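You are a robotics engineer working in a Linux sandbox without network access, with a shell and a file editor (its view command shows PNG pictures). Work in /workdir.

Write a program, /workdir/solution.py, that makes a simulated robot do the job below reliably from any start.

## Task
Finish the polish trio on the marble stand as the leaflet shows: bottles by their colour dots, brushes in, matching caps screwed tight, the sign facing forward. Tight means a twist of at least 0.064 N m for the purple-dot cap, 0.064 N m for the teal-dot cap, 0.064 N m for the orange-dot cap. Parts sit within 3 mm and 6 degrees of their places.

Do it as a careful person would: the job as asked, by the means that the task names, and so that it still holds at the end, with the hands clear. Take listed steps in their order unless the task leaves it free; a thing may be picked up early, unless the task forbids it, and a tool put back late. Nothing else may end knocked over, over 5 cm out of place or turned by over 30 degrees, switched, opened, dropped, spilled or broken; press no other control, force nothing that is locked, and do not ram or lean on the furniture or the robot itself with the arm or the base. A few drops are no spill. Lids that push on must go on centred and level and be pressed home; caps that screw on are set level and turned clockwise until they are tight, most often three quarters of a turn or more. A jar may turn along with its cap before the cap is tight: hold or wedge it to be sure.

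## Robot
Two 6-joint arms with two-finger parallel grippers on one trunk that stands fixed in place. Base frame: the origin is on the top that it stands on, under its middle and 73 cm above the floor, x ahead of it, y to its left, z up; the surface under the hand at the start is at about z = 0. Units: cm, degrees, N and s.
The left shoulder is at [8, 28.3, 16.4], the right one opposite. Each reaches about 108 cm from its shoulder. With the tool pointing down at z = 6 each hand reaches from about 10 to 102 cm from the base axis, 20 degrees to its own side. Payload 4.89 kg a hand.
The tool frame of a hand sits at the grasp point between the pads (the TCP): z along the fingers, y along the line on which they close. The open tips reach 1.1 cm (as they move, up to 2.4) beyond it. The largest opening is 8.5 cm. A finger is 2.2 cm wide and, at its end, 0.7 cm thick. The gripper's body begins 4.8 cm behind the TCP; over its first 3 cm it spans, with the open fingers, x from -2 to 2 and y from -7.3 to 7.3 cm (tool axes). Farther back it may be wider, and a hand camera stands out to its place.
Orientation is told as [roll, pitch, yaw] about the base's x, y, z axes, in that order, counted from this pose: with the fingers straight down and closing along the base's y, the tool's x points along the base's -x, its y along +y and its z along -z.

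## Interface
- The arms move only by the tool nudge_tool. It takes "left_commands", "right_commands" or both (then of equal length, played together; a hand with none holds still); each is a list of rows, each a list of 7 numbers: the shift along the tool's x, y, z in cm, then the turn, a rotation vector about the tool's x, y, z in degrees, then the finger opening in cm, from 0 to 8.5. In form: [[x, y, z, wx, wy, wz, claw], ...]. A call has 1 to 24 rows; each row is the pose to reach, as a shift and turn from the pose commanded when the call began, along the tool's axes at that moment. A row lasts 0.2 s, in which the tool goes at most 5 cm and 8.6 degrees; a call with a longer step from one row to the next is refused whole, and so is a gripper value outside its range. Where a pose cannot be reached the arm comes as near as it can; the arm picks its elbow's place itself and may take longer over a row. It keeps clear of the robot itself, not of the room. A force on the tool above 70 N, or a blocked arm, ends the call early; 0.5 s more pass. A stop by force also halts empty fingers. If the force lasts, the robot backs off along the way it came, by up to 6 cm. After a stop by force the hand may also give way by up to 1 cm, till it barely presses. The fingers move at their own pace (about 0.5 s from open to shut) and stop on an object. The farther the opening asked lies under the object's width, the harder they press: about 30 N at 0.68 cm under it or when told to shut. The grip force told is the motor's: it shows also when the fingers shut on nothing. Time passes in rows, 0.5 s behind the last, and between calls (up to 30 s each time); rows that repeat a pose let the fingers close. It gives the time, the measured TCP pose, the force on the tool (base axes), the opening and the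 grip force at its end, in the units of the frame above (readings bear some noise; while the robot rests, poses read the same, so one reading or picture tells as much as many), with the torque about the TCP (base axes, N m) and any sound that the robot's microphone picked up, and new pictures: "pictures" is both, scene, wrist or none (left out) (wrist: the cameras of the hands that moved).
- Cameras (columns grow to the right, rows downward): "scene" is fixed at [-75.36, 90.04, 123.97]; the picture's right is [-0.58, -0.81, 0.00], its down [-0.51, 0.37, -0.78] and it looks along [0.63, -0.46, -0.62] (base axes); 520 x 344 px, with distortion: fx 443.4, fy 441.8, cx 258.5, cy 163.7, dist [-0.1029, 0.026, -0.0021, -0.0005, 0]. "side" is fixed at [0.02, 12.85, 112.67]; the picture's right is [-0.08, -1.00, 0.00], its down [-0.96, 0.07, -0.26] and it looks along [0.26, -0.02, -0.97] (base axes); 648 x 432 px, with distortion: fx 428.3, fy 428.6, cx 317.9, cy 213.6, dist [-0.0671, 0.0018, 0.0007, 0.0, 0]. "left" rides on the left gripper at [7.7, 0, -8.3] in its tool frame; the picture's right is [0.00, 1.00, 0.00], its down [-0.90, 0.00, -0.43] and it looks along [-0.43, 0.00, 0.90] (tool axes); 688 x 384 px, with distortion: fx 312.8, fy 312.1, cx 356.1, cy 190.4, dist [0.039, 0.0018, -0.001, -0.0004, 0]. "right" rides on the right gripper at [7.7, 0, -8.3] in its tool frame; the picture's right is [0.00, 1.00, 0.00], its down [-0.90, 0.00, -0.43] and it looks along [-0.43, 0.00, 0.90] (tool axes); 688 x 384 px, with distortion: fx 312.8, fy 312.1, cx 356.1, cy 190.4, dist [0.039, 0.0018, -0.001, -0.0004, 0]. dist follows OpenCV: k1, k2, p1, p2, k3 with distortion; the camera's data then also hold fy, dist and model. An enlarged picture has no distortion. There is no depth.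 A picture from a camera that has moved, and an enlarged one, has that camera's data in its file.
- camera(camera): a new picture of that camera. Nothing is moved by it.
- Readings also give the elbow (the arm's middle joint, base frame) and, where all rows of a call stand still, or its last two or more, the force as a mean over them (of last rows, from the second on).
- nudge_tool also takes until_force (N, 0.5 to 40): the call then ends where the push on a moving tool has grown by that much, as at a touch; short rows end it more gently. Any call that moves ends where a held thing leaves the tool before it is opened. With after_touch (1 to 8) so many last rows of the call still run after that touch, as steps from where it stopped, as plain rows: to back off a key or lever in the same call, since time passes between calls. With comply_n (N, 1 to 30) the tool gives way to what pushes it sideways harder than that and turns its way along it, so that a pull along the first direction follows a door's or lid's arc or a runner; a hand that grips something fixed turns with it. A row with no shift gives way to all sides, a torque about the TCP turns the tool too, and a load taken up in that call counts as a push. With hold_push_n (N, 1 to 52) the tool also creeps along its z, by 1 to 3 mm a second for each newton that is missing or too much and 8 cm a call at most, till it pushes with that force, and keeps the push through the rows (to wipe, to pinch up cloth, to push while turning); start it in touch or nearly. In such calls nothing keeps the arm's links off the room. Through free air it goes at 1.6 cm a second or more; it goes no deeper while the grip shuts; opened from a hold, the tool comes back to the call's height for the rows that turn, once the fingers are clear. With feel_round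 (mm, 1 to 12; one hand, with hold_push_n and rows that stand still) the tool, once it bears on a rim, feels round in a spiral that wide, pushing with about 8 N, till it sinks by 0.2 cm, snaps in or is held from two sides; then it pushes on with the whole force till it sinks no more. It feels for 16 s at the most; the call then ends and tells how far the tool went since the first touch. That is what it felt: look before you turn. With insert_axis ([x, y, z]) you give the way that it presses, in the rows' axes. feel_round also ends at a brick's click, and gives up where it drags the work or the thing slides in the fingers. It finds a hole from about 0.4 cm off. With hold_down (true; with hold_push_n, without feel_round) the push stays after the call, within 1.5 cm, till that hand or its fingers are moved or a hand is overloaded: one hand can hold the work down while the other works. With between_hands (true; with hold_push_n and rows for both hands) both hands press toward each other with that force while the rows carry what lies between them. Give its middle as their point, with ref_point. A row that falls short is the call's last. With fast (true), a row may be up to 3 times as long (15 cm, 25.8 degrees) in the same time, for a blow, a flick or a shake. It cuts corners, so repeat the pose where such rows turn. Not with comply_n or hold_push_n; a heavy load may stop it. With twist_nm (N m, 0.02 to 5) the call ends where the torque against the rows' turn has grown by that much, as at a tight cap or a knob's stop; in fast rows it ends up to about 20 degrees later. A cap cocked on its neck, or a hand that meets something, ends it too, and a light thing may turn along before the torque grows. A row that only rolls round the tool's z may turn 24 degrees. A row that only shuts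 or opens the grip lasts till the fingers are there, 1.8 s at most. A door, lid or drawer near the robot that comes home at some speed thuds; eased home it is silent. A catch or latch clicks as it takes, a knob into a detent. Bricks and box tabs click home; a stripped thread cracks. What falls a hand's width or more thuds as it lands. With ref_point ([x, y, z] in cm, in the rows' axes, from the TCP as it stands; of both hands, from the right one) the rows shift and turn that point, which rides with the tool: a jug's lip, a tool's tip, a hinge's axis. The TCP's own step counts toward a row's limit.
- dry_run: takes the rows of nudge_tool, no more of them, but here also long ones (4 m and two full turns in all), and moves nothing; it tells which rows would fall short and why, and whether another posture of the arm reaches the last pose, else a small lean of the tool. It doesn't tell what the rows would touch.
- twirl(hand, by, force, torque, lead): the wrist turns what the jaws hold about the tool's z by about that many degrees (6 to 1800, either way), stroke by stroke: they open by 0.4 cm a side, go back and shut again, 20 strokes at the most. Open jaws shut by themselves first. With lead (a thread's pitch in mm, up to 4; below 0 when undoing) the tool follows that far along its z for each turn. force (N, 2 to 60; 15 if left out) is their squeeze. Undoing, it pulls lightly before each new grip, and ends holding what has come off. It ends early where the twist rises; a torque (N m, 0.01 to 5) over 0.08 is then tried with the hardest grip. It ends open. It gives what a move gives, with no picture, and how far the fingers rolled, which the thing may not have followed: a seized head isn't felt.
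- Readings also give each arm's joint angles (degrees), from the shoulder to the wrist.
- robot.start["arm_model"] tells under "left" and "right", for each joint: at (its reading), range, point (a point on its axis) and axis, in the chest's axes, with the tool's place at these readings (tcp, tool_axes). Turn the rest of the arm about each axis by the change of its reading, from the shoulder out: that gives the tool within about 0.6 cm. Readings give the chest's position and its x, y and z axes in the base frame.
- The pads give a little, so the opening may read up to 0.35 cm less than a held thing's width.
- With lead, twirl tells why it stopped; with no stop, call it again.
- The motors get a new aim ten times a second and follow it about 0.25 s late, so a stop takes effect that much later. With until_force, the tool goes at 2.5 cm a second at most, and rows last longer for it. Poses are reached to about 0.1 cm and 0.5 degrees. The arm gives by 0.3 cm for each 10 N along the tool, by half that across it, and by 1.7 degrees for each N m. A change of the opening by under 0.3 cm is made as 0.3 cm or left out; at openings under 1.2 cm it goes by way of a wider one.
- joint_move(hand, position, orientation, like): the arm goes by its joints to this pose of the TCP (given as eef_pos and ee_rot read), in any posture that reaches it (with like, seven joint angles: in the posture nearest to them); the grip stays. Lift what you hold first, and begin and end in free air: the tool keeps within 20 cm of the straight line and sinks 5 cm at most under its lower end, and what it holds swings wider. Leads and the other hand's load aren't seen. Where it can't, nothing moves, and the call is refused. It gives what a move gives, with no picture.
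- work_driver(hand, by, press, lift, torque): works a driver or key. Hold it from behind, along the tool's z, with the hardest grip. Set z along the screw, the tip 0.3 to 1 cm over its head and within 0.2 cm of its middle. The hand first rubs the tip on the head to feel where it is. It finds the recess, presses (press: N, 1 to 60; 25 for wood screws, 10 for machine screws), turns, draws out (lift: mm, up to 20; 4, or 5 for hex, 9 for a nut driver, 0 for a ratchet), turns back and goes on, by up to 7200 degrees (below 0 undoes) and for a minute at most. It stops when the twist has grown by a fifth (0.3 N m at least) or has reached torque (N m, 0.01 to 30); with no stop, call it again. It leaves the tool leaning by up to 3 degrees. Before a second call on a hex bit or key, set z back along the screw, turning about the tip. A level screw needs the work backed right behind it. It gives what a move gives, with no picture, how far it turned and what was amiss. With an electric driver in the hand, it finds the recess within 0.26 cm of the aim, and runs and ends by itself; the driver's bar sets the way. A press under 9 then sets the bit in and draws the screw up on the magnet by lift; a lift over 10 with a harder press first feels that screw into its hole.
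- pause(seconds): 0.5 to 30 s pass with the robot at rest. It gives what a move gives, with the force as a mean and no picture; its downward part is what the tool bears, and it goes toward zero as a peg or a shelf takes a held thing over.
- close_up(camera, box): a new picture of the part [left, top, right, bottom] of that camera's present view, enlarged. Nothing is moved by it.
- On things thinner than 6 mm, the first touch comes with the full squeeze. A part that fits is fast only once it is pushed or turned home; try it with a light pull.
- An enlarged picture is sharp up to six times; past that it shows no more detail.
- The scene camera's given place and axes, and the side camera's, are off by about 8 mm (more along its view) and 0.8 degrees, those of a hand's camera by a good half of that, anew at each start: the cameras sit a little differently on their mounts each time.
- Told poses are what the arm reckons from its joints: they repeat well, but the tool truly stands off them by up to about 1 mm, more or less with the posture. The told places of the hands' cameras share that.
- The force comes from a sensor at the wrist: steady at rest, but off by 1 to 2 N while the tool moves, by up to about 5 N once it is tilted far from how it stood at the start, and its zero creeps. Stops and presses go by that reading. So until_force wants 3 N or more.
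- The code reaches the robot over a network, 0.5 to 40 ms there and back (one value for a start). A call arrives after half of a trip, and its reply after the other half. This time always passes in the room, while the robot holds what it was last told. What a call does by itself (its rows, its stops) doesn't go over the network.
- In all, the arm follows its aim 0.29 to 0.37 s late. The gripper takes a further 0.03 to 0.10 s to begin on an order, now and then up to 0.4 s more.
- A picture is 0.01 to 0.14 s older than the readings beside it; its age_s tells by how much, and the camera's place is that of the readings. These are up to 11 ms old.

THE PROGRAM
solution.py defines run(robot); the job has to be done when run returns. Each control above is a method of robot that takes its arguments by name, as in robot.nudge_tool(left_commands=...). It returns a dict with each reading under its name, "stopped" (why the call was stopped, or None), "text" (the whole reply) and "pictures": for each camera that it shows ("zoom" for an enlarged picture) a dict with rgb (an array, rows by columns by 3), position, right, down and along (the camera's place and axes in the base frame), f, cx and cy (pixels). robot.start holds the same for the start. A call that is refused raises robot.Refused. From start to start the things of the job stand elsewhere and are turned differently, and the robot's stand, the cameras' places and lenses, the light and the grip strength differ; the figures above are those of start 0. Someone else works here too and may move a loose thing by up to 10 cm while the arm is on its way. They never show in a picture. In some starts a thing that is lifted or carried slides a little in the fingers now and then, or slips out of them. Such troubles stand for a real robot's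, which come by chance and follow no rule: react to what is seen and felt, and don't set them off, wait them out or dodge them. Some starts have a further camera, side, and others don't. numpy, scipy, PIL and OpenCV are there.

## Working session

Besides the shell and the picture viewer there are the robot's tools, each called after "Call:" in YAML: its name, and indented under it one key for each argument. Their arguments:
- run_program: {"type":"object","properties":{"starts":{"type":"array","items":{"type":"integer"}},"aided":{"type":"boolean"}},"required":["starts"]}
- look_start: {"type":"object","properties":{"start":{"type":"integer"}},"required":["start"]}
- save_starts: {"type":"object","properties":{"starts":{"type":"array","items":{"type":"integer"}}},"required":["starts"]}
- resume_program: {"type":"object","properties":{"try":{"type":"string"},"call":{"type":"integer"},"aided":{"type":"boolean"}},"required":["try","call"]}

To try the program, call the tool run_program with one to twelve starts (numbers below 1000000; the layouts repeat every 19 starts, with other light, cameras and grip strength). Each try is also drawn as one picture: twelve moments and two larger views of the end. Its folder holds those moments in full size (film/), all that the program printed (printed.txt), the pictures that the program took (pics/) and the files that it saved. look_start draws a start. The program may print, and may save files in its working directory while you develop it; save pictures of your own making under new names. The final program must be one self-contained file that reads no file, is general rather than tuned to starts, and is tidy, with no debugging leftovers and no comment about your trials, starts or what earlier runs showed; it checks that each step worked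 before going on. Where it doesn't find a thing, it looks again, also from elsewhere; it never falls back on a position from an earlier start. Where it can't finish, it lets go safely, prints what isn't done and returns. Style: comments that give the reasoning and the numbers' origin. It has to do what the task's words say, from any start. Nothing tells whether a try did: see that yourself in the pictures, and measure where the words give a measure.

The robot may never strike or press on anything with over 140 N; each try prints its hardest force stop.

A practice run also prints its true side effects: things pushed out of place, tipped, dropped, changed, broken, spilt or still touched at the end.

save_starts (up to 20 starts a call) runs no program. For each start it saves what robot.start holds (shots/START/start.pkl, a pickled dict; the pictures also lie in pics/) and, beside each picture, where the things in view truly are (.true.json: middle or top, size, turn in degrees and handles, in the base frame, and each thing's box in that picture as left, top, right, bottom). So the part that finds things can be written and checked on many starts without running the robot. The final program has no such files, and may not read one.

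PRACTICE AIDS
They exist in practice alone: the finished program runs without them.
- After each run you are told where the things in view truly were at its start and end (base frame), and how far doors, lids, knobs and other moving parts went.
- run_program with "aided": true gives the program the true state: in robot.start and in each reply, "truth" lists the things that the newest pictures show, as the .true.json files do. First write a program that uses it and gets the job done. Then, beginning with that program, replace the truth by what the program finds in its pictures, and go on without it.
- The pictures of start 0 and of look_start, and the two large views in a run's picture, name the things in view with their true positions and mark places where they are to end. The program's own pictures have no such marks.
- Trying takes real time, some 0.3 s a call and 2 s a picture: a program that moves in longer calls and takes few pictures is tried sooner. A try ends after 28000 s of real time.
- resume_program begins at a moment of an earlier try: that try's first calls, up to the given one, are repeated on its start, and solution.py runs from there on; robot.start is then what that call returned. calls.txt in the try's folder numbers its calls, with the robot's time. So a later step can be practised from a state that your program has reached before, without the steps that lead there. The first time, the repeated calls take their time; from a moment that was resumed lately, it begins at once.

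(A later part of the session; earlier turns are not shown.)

View /workdir/dev/m0.png

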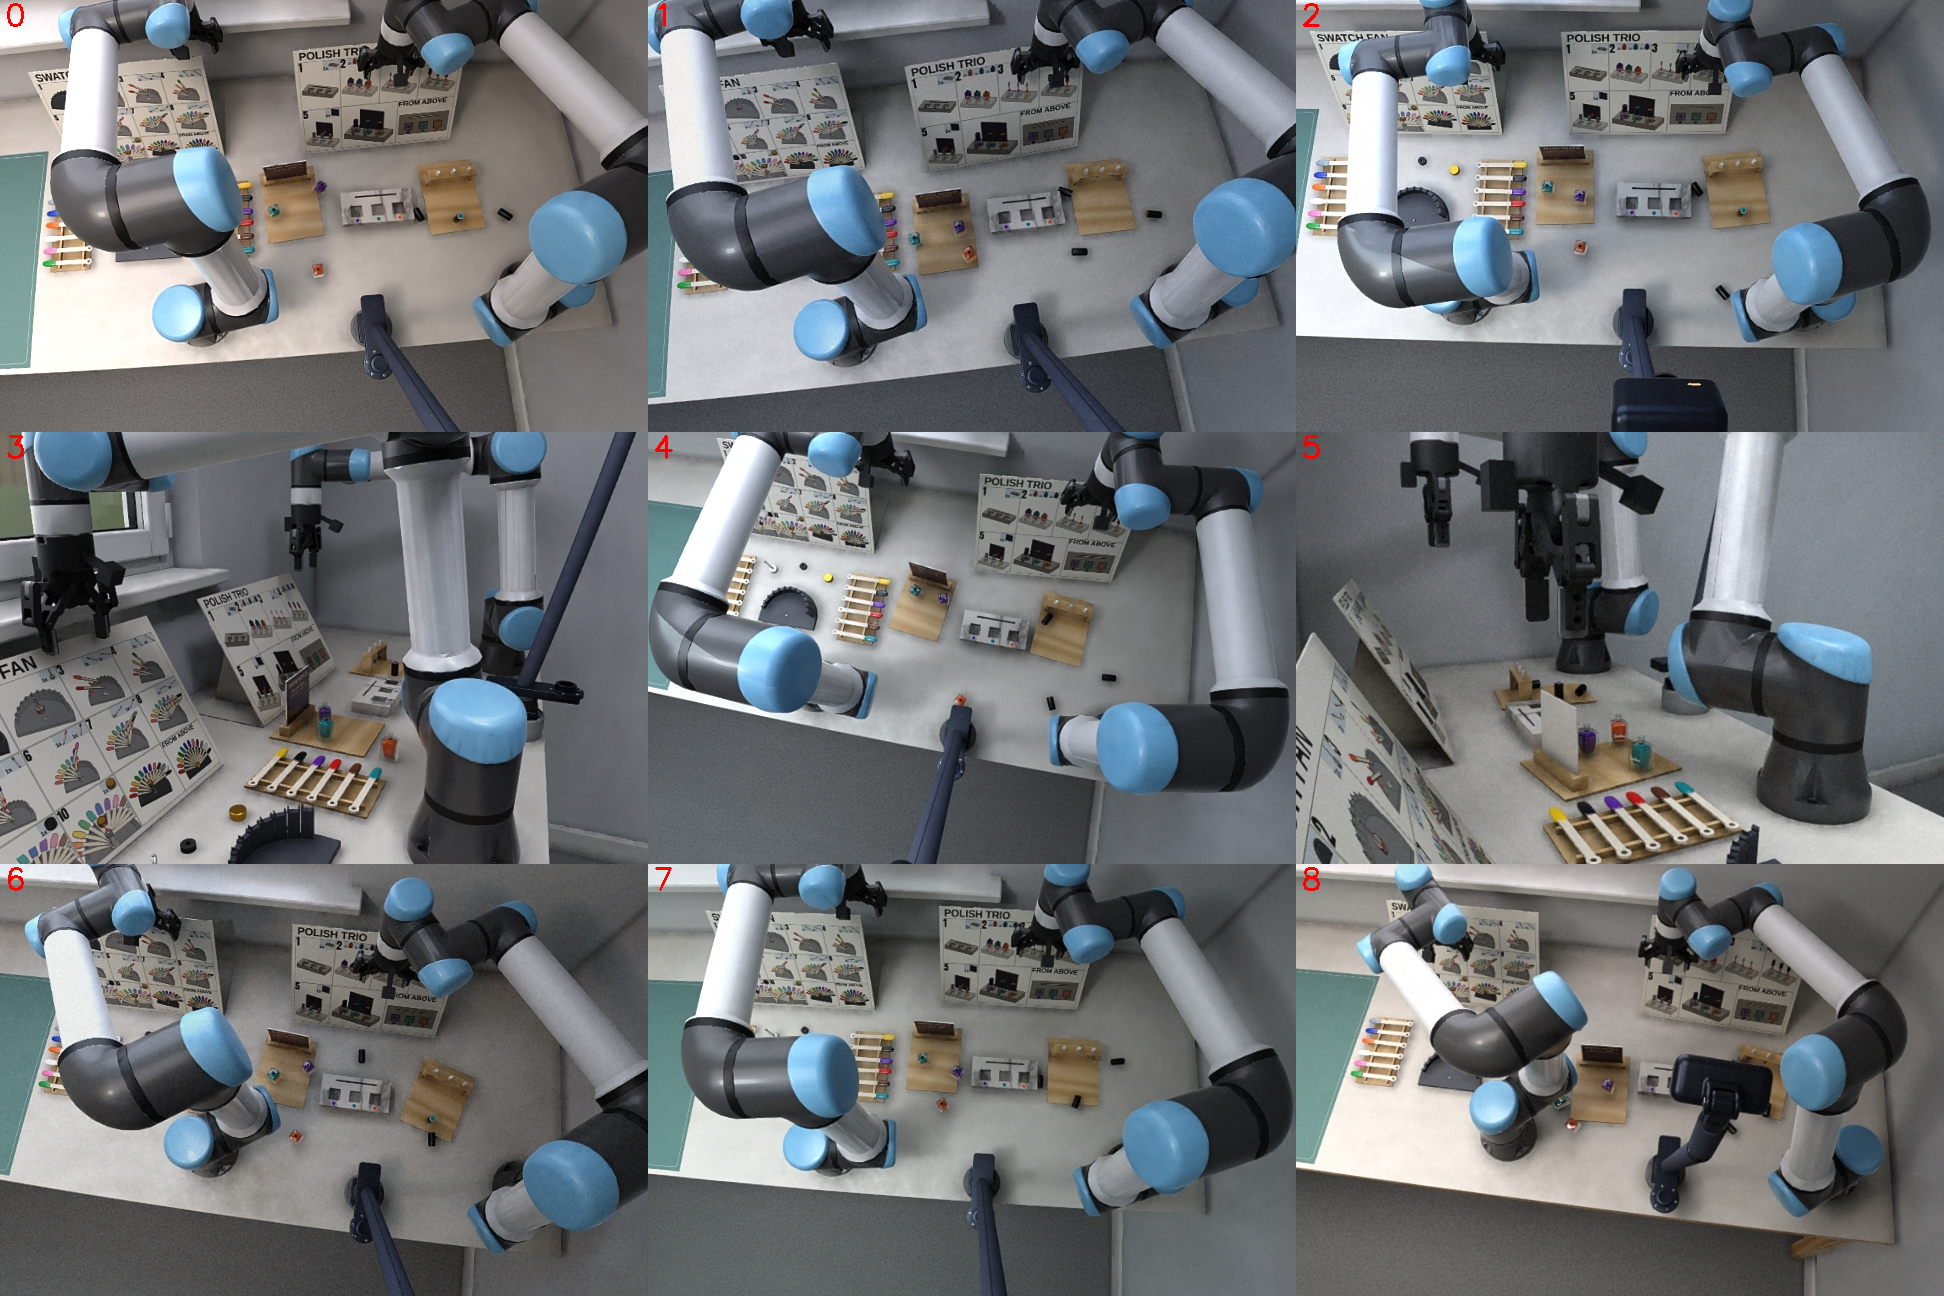

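View /workdir/dev/m1.png

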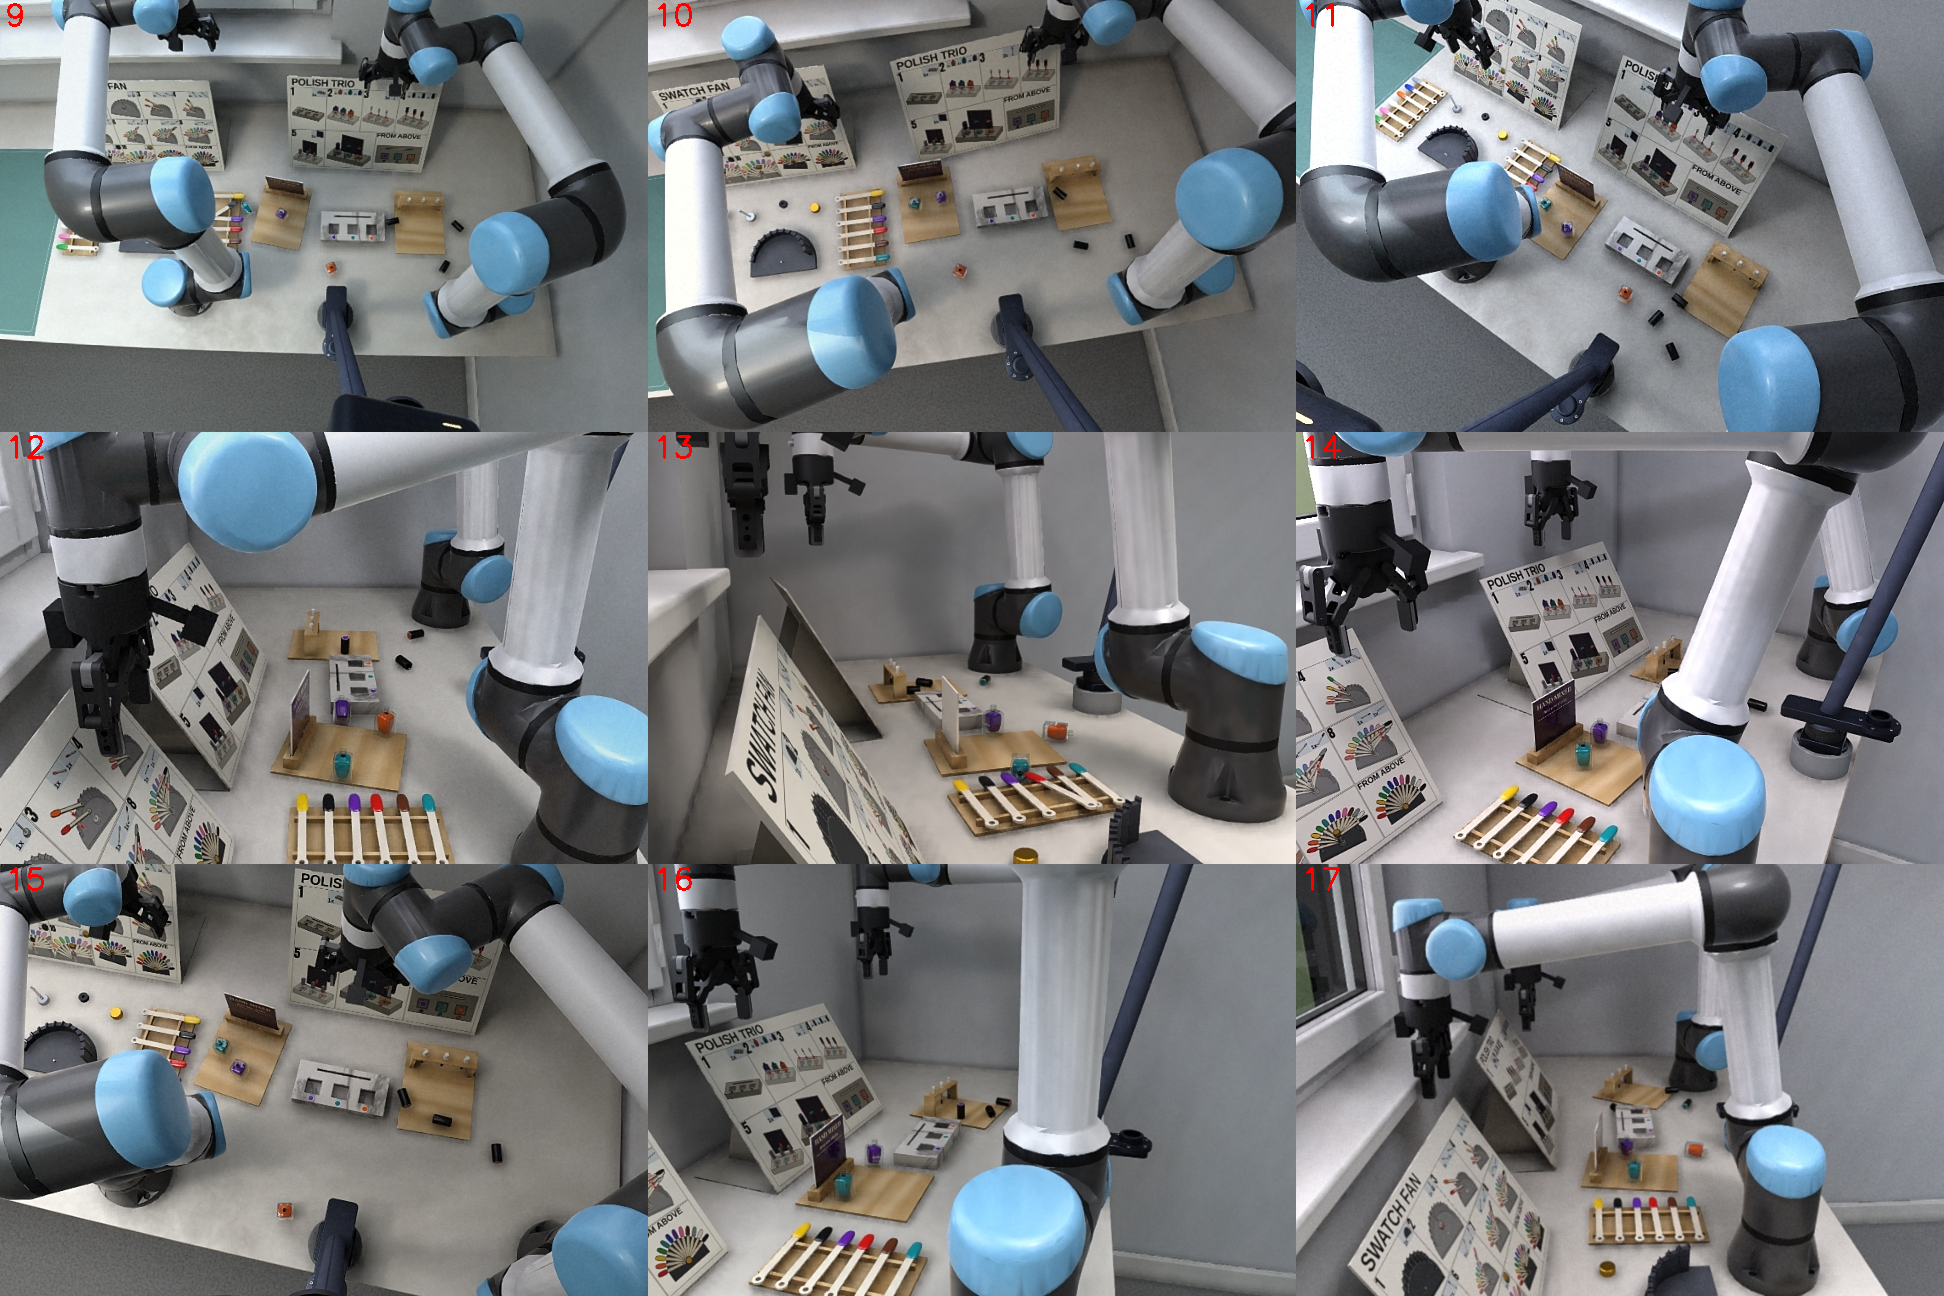

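Call:
look_start:
  start: 13

```text
time_s: 0.0
left_eef_pos: [63.96, 43.28, 33.8]
left_ee_rot: [0.0, 0.0, 0.0]
left_force: [0.0, 0.0, 0.0]
left_wrist_torque: [0.0, 0.0, 0.0]
left_width: 8.51
left_grasp_force: 0.0
left_joint angles: [-14.7, 9.8, 0.0, 80.6, 90.3, 90.0, -14.6]
left_elbow: [13.2, 43.2, 58.3]
right_eef_pos: [54.31, -14.1, 34.58]
right_ee_rot: [0.0, -0.1, 0.0]
right_force: [0.0, 0.0, 0.0]
right_wrist_torque: [0.0, 0.0, 0.0]
right_width: 8.51
right_grasp_force: 0.0
right_joint angles: [16.1, 6.6, 0.0, 83.2, 89.9, 90.0, 16.1]
right_elbow: [10.49, -40.01, 58.61]
chest position: [0.02, 0.01, 16.41]
chest axes: [[1.0, 0.0, 0.0], [0.0, 1.0, 0.0], [0.0, 0.0, 1.0]]
head pan, tilt: [-7.5, 63.5]
pictures: runs/002_start13/pics/000_scene.png, runs/002_start13/pics/000_right.png, runs/002_start13/pics/000_left.png, runs/002_start13/pics/000_side.png
```

```bash
cd /workdir; cat > dev/base.py <<'E'
import numpy as np, cv2, pickle
from scipy.spatial.transform import Rotation as Rot
R0=np.diag([-1.,1,-1])
def rpy(r,p,y): return Rot.from_euler('xyz',[r,p,y],degrees=True).as_matrix()@R0
class Bot:
    def __init__(s,robot):
        s.r=robot; s.last=robot.start; s.w={'left':8.5,'right':8.5}
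    def pose(s,h):
        return np.array(s.last[h+'_eef_pos'],float), rpy(*s.last[h+'_ee_rot'])
    def rows(s,h,p,R,w=None,step=4.5,ang=8):
        p0,Ra=s.pose(h)
        if w is not None: s.w[h]=w
        d=Ra.T@(np.array(p,float)-p0); rv=Rot.from_matrix(Ra.T@R).as_rotvec(degrees=True)
        n=max(1,int(np.ceil(max(np.linalg.norm(d)/step,np.linalg.norm(rv)/ang))))
        return [[*map(float,d*k/n),*map(float,rv*k/n),s.w[h]] for k in range(1,n+1)]
    def go(s,h,p,R,w=None,step=4.5,ang=8,**kw):
        for _ in range(6):
            rows=s.rows(h,p,R,w,step,ang)
            s.last=s.r.nudge_tool(**{h+'_commands':rows[:24]},**kw)
            if s.last['stopped']: print('STOP',s.last['stopped']); break
            if len(rows)<=24: break
        return s.last
    def show(s,h,tag=''):
        L=s.last; print(tag,h,L[h+'_eef_pos'],L[h+'_ee_rot'],'F',L[h+'_force'],'T',L[h+'_wrist_torque'],'w',L[h+'_width'],L[h+'_grasp_force'],L[h+'_joint angles'],L['stopped'])
CAMP=np.array([7.7,0,-8.3]); CAMA=np.array([-0.43,0,0.9027])
def look_pose(target,dist,R):
    c=np.array(target,float)-dist*(R@CAMA)
    return c-R@CAMP
E
cat dev/base.py > solution.py; cat >> solution.py <<'E'
def run(robot):
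    b=Bot(robot)
    def look(h,t,d,R,zoom=None):
        b.go(h,look_pose(t,d,R),R); b.show(h,'look')
        r=robot.camera(camera=h)
        if zoom: 
            z=robot.close_up(camera=h,box=zoom); print({k:v for k,v in z['pictures']['zoom'].items() if k!='rgb'},z['pictures']['zoom']['rgb'].shape)
        return r
    b.go('right',[50,-7,36],rpy(0,0,0))
    print(b.last['text'])
    look('right',[58,-7,13],42,rpy(0,-25,0),[150,40,560,300])
    look('right',[31,-5,2.8],25,rpy(0,25.5,0),[206,100,506,280])
    look('right',[31,-5,2.8],22,rpy(0,-15,0),[206,100,506,280])
    look('right',[33,-26,2.8],26,rpy(0,25.5,0))
    look('right',[38,-26,4],22,rpy(0,-20,0),[256,130,456,250])
    look('right',[26.4,-39.9,1],18,rpy(0,0,0),[306,160,406,220])
    look('right',[28,-16.2,1],18,rpy(0,0,0),[306,160,406,220])
    b.go('right',[40,-30,30],rpy(0,0,0))
    b.go('left',[55,30,36],rpy(0,0,0))
    look('left',[32,18,3],32,rpy(0,25.5,0))
    look('left',[38,18,5],30,rpy(0,-20,0),[206,80,506,280])
    look('left',[31.5,22.3,3],20,rpy(0,0,0),[296,150,416,230])
E
```

```text
(no output)
```

Call:
run_program:
  starts: [0]
  aided: true

```text
start 0: the program ran to its end; ended at 22 s after 31 calls; force stops 0; side effects: none; picture: runs/003_start0/film.png
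truly, at the start (base frame, cm): open polish bottle middle [37.3, 9.6, 3.1], turned -32.0 degrees; open polish bottle middle [31.5, 22.3, 3.3], turned 110.0 degrees; open polish bottle middle [15.3, 12.0, 2.7], turned -84.0 degrees; header sign middle [41.1, 18.4, 6.4], turned -85.0 degrees; purple-dot cap middle [28.2, -16.2, 1.0], turned 113.0 degrees; teal-dot cap middle [26.1, -26.3, 2.5], turned -87.0 degrees; orange-dot cap middle [26.4, -39.9, 1.0], turned -130.0 degrees; leaflet middle [58.6, -7.1, 13.3], turned -88.0 degrees; leaflet middle [58.4, 56.5, 13.3], turned -90.0 degrees; marble bottle stand middle [31.0, -5.0, 1.4], turned -90.0 degrees; swatch stick middle [39.9, 34.8, 1.8], turned -89.0 degrees; brush rack middle [32.9, -25.9, 2.9], turned -87.0 degrees; swatch stick middle [36.3, 34.8, 1.8], turned -90.0 degrees; knurled knob middle [38.5, 47.5, 0.7], turned -90.0 degrees; spacer collar middle [41.0, 56.5, 0.5], turned -90.0 degrees; bottle board middle [34.1, 17.9, 1.3], turned -85.0 degrees
truly, at the end (base frame, cm): open polish bottle middle [37.3, 9.6, 3.1], turned -32.0 degrees; polish brush middle [37.6, -21.4, 4.4], turned -87.0 degrees; open polish bottle middle [31.5, 22.3, 3.3], turned 110.0 degrees; polish brush middle [37.9, -25.6, 4.4], turned -87.0 degrees; open polish bottle middle [15.3, 12.0, 2.7], turned -84.0 degrees; polish brush middle [38.1, -29.8, 4.4], turned -87.0 degrees; header sign middle [41.1, 18.4, 6.4], turned -85.0 degrees; purple-dot cap middle [28.2, -16.2, 1.0], turned 113.0 degrees; teal-dot cap middle [26.1, -26.3, 2.5], turned -87.0 degrees; orange-dot cap middle [26.4, -39.9, 1.0], turned -130.0 degrees; bottle board middle [34.1, 17.9, 1.3], turned -85.0 degrees; swatch stick middle [29.4, 34.8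, 1.8], turned -89.0 degrees; swatch stick middle [32.6, 34.8, 1.8], turned -91.0 degrees; swatch stick middle [25.8, 34.8, 1.8], turned -90.0 degrees; swatch stick middle [36.3, 34.8, 1.8], turned -90.0 degrees; stick rest middle [31.0, 35.0, 0.8], turned -90.0 degrees
: array([-0.0011,  1.    ,  0.006 ]), 'down': array([ 0.758 , -0.0031,  0.6523]), 'along': array([ 0.6523,  0.0053, -0.758 ]), 'f': 665.1, 'cx': 344.0, 'cy': 191.7, 'age_s': 0.028} (382, 688, 3)
look right [36.3, -26.0, 18.09] [0.2, 25.4, -0.3] F [-0.4, 1.5, 0.1] T [-0.21, 0.03, 0.05] w 8.53 0.1 [3.4, -5.3, 0.0, 116.9, 86.3, 88.2, 3.3] None
look right [32.43, -26.05, 14.31] [-0.2, -19.8, 0.1] F [0.3, 0.5, -0.3] T [-0.1, -0.02, -0.02] w 8.53 0.1 [7.8, -34.7, 0.0, 151.4, 136.3, 92.8, 7.3] None
{'position': array([ 22.34, -26.08,  19.55]), 'right': array([ 8.0e-04,  1.0e+00, -1.7e-03]), 'down': array([7.043e-01, 6.000e-04, 7.099e-01]), 'along': array([ 0.7099, -0.0017, -0.7043]), 'f': 995.5, 'cx': 344.1, 'cy': 192.1, 'age_s': 0.023} (382, 688, 3)
look right [28.07, -36.06, 10.41] [-0.1, -5.8, 0.3] F [0.1, 0.7, -0.1] T [-0.12, 0.0, -0.01] w 8.53 0.0 [-23.8, -49.1, 0.0, 154.9, 111.1, 87.7, -24.1] None
{'position': array([ 19.56, -36.12,  17.9 ]), 'right': array([-0.0035,  1.    , -0.0013]), 'down': array([0.856 , 0.0037, 0.517 ]), 'along': array([ 5.17e-01,  8.00e-04, -8.56e-01]), 'f': 1989.7, 'cx': 344.4, 'cy': 193.6, 'age_s': 0.045} (382, 688, 3)
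look right [27.92, -16.15, 8.92] [-0.4, 0.4, 0.1] F [0.2, 0.7, -0.2] T [-0.12, 0.01, -0.02] w 8.53 0.2 [26.6, -12.3, 0.0, 141.4, 128.6, 90.2, 26.4] None
{'position': array([ 20.25, -16.17,  17.26]), 'right': array([-0.0012,  1.    , -0.0058]), 'down': array([0.9061, 0.0036, 0.423 ]), 'along': array([ 0.4231, -0.0048, -0.9061]), 'f': 1989.7, 'cx': 344.4, 'cy': 193.6, 'age_s': 0.039} (382, 688, 3)
look left [35.37, 18.0, 24.31] [0.0, 25.5, -0.1] F [0.7, -0.3, -1.4] T [0.05, 0.17, -0.01] w 8.53 0.1 [14.4, -3.8, 0.0, 106.3, 77.6, 83.9, 12.9] None
look left [26.73, 18.01, 20.9] [-0.5, -20.1, 0.5] F [-0.3, -0.6, 0.9] T [0.06, 0.02, 0.03] w 8.53 0.1 [32.7, -34.2, 0.0, 140.3, 123.4, 100.4, 31.5] None
{'position': array([16.64, 17.95, 26.07]), 'right': array([-0.0043,  1.    , -0.0065]), 'down': array([0.7014, 0.0076, 0.7127]), 'along': array([ 0.7128, -0.0015, -0.7014]), 'f': 599.2, 'cx': 344.0, 'cy': 210.5, 'age_s': 0.033} (382, 688, 3)
look left [30.54, 22.29, 12.8] [0.4, 0.3, -0.3] F [-0.3, -0.2, 0.0] T [0.02, -0.06, 0.01] w 8.53 0.1 [13.8, -21.7, 0.0, 140.4, 118.4, 90.3, 13.6] None
{'position': array([22.84, 22.24, 21.13]), 'right': array([0.0061, 1.    , 0.0076]), 'down': array([ 0.9051, -0.0087,  0.4252]), 'along': array([ 0.4253,  0.0042, -0.9051]), 'f': 1491.8, 'cx': 344.3, 'cy': 192.8, 'age_s': 0.054} (382, 688, 3)
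```

```bash
cd /workdir; ls runs/003_start0 runs/003_start0/pics; head -c 3500 runs/003_start0/printed.txt; head -5 runs/003_start0/calls.txt | cut -c1-300
```

```text
runs/003_start0:
calls.txt
film
film.png
pics
printed.txt
solution.py

runs/003_start0/pics:
000_left.json
000_left.png
000_right.json
000_right.png
000_scene.json
000_scene.png
000_side.json
000_side.png
003_right.json
003_right.png
004_zoom.json
004_zoom.png
006_right.json
006_right.png
007_zoom.json
007_zoom.png
010_right.json
010_right.png
011_zoom.json
011_zoom.png
013_right.json
013_right.png
015_right.json
015_right.png
016_zoom.json
016_zoom.png
019_right.json
019_right.png
020_zoom.json
020_zoom.png
022_right.json
022_right.png
023_zoom.json
023_zoom.png
028_left.json
028_left.png
030_left.json
030_left.png
031_zoom.json
031_zoom.png
034_left.json
034_left.png
035_zoom.json
035_zoom.png
time_s: 1.3
left_eef_pos: [66.89, 37.29, 24.93]
left_ee_rot: [0.0, -0.1, 0.0]
left_force: [0.0, 0.1, 0.0]
left_wrist_torque: [-0.01, -0.01, 0.01]
left_width: 8.53
left_grasp_force: 0.2
left_joint angles: [-8.3, 15.3, 0.0, 86.8, 102.2, 90.0, -8.3]
left_elbow: [17.2, 42.89, 57.4]
right_eef_pos: [49.98, -6.94, 36.0]
right_ee_rot: [0.0, -0.2, 0.0]
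right_force: [-0.5, 0.9, -0.7]
right_wrist_torque: [-0.12, -0.08, -0.02]
right_width: 8.53
right_grasp_force: 0.1
right_joint angles: [24.8, 7.3, 0.0, 80.4, 87.8, 90.1, 24.8]
right_elbow: [10.6, -39.1, 58.59]
right joints allow a turn about the tool's z of: [150.0, -200.0]
chest position: [-0.01, 0.0, 16.4]
chest axes: [[1.0, 0.0, 0.0], [0.0, 1.0, 0.0], [0.0, 0.0, 1.0]]
look right [36.08, -7.09, 35.54] [-0.1, -25.1, -0.1] F [1.3, -0.3, -0.7] T [0.03, 0.09, 0.03] w 8.53 0.1 [41.0, -14.4, 0.0, 109.4, 114.4, 106.2, 38.3] None
{'position': array([25.55, -7.07, 39.81]), 'right': array([3.3e-03, 1.0e+00, 2.0e-04]), 'down': array([ 0.6365, -0.0022,  0.7713]), 'along': array([ 0.7713, -0.0025, -0.6365]), 'f': 462.4, 'cx': 345.2, 'cy': 220.4, 'age_s': 0.031} (382, 688, 3)
look right [34.35, -4.87, 16.9] [0.0, 26.0, 0.1] F [-0.2, 1.7, 0.1] T [-0.22, 0.02, 0.07] w 8.53 0.0 [29.3, 9.5, 0.0, 104.1, 90.6, 77.7, 26.6] None
{'position': array([31.04, -4.9 , 27.75]), 'right': array([-0.0012,  1.    ,  0.001 ]), 'down': array([ 1.    ,  0.0012, -0.0101]), 'along': array([-1.01e-02,  9.00e-04, -1.00e+00]), 'f': 665.1, 'cx': 344.0, 'cy': 191.7, 'age_s': 0.051} (382, 688, 3)
look right [26.31, -5.1, 13.48] [0.3, -15.3, 0.1] F [0.5, 0.1, -1.0] T [-0.03, -0.01, 0.01] w 8.53 0.3 [49.3, -5.5, 0.0, 132.7, 137.5, 101.3, 48.2] None
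{'position': array([16.67, -5.18, 19.48]), 'right': array([-0.0011,  1.    ,  0.006 ]), 'down': array([ 0.758 , -0.0031,  0.6523]), 'along': array([ 0.6523,  0.0053, -0.758 ]), 'f': 665.1, 'cx': 344.0, 'cy': 191.7, 'age_s': 0.028} (382, 688, 3)
look right [36.3, -26.0, 18.09] [0.2, 25.4, -0.3] F [-0.4, 1.5, 0.1] T [-0.21, 0.03, 0.05] w 8.53 0.1 [3.4, -5.3, 0.0, 116.9, 86.3, 88.2, 3.3] None
look right [32.43, -26.05, 14.31] [-0.2, -19.8, 0.1] F [0.3, 0.5, -0.3] T [-0.1, -0.02, -0.02] w 8.53 0.1 [7.8, -34.7, 0.0, 151.4, 136.3, 92.8, 7.3] None
{'position': array([ 22.34, -26.08,  19.55]), 'right': array([ 8.0e-04,  1.0e+00, -1.7e-03]), 'down': array([7.043e-01, 6.000e-04, 7.099e-01]), 'along': array([ 0.7099, -0.0017, -0.7043]), 'f': 995.5, 'cx': 344.1, 'cy': 192.1, 'age_s': 0.023} (382, 688, 3)
look right [28.07, -36.06, 10.41] [-0.1, -5.8, 0.3] F [0.1, 0.7, -0.1] T [-0.12, 0.0, -0.01] w 8.53 0.0 [-23.8, -49.1, 0.0, 154.9, 111.1, 87.7, -24.1] None
{'position': array([ 19.56, -36.12,  17.9 ]), 'right': array([-0.0035,  1.    , -0.0013]), 'down': array([0.856 , 0.0037, 0.517 ]), 'along': array([ 5.17e-01,  8.00e-04, -8.56e-01]), 'f': 1989.7, 'cx': 344.4, 'cy': 193.6, 'age_s': 0.045} (382, 688, 3)
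look right [27.92, -16.15, 8.92] [-0.4, 0.4, 0.1] F [0.2, 0.7, -0.2] T [-0.12, 0.01, -0.02] w 8.53 0.2 [26.6, -12.3, 0.0, 141.4, 128.6, 90.2, 26.4] None
{'position': array([ 20.25, -16.17,  17.26]), 'right': array([-0.0012,  1.    , -0.0058]), 'down': array([0.9061, 0.0036, 0.423 ]), 'along': array([ 0.4231, -0.0048, -0.9061]), 'f': 1989.7, 'cx': 344.4, 'cy': 193.6, 'age_s': 0.039} (382, 688, 3)
look left [35.37, 18.0, 24.31] [0.0, 25.5, -0.1] F [0.7, -0.3, -1.4] T [0.05, 0.17, -0.01] w 8.53 0.1 [14.4, -3.8, 0.0, 106.3, 77.6, 83.9, 12.9] None
look left [26.73, 18.01, 20.9] [-0.5, -20.1, 0.5] F [-0.3, -0.6, 0.1 1.3 s nudge_tool
2 2.7 s nudge_tool
3 2.7 s camera
4 2.7 s close_up
5 4.8 s nudge_tool
```

```bash
cd /workdir; cat > dev/mm.py <<'E'
import sys,cv2,numpy as np
# usage: mm.py out cols [r] files...   (r: rotate 180)
out=sys.argv[1]; cols=int(sys.argv[2]); fs=sys.argv[3:]
rot=fs[0]=='r'
if rot: fs=fs[1:]
ims=[]
for f in fs:
    im=cv2.imread(f)
    if rot: im=im[::-1,::-1].copy()
    c=np.zeros((384,688,3),np.uint8); s=min(384/im.shape[0],688/im.shape[1])
    if abs(s-1)>.02: im=cv2.resize(im,None,fx=s,fy=s,interpolation=cv2.INTER_AREA)
    im=im[:384,:688]; c[:im.shape[0],:im.shape[1]]=im
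    cv2.putText(c,'/'.join(f.split('/')[-3::2]) if f.count('/')>2 else f,(4,14),0,.45,(0,255,255),1); ims.append(c)
while len(ims)%cols: ims.append(ims[0]*0)
cv2.imwrite(out,np.vstack([np.hstack(ims[i:i+cols]) for i in range(0,len(ims),cols)]))
E
P=runs/003_start0/pics; python3 dev/mm.py dev/a.png 2 r $P/003_right.png $P/004_zoom.png $P/006_right.png $P/007_zoom.png $P/010_right.png $P/011_zoom.png $P/013_right.png $P/016_zoom.png;  python3 dev/mm.py dev/b.png 2 r $P/019_right.png $P/020_zoom.png $P/022_right.png $P/023_zoom.png $P/028_left.png $P/031_zoom.png $P/034_left.png $P/035_zoom.png
```

```text
(no output)
```

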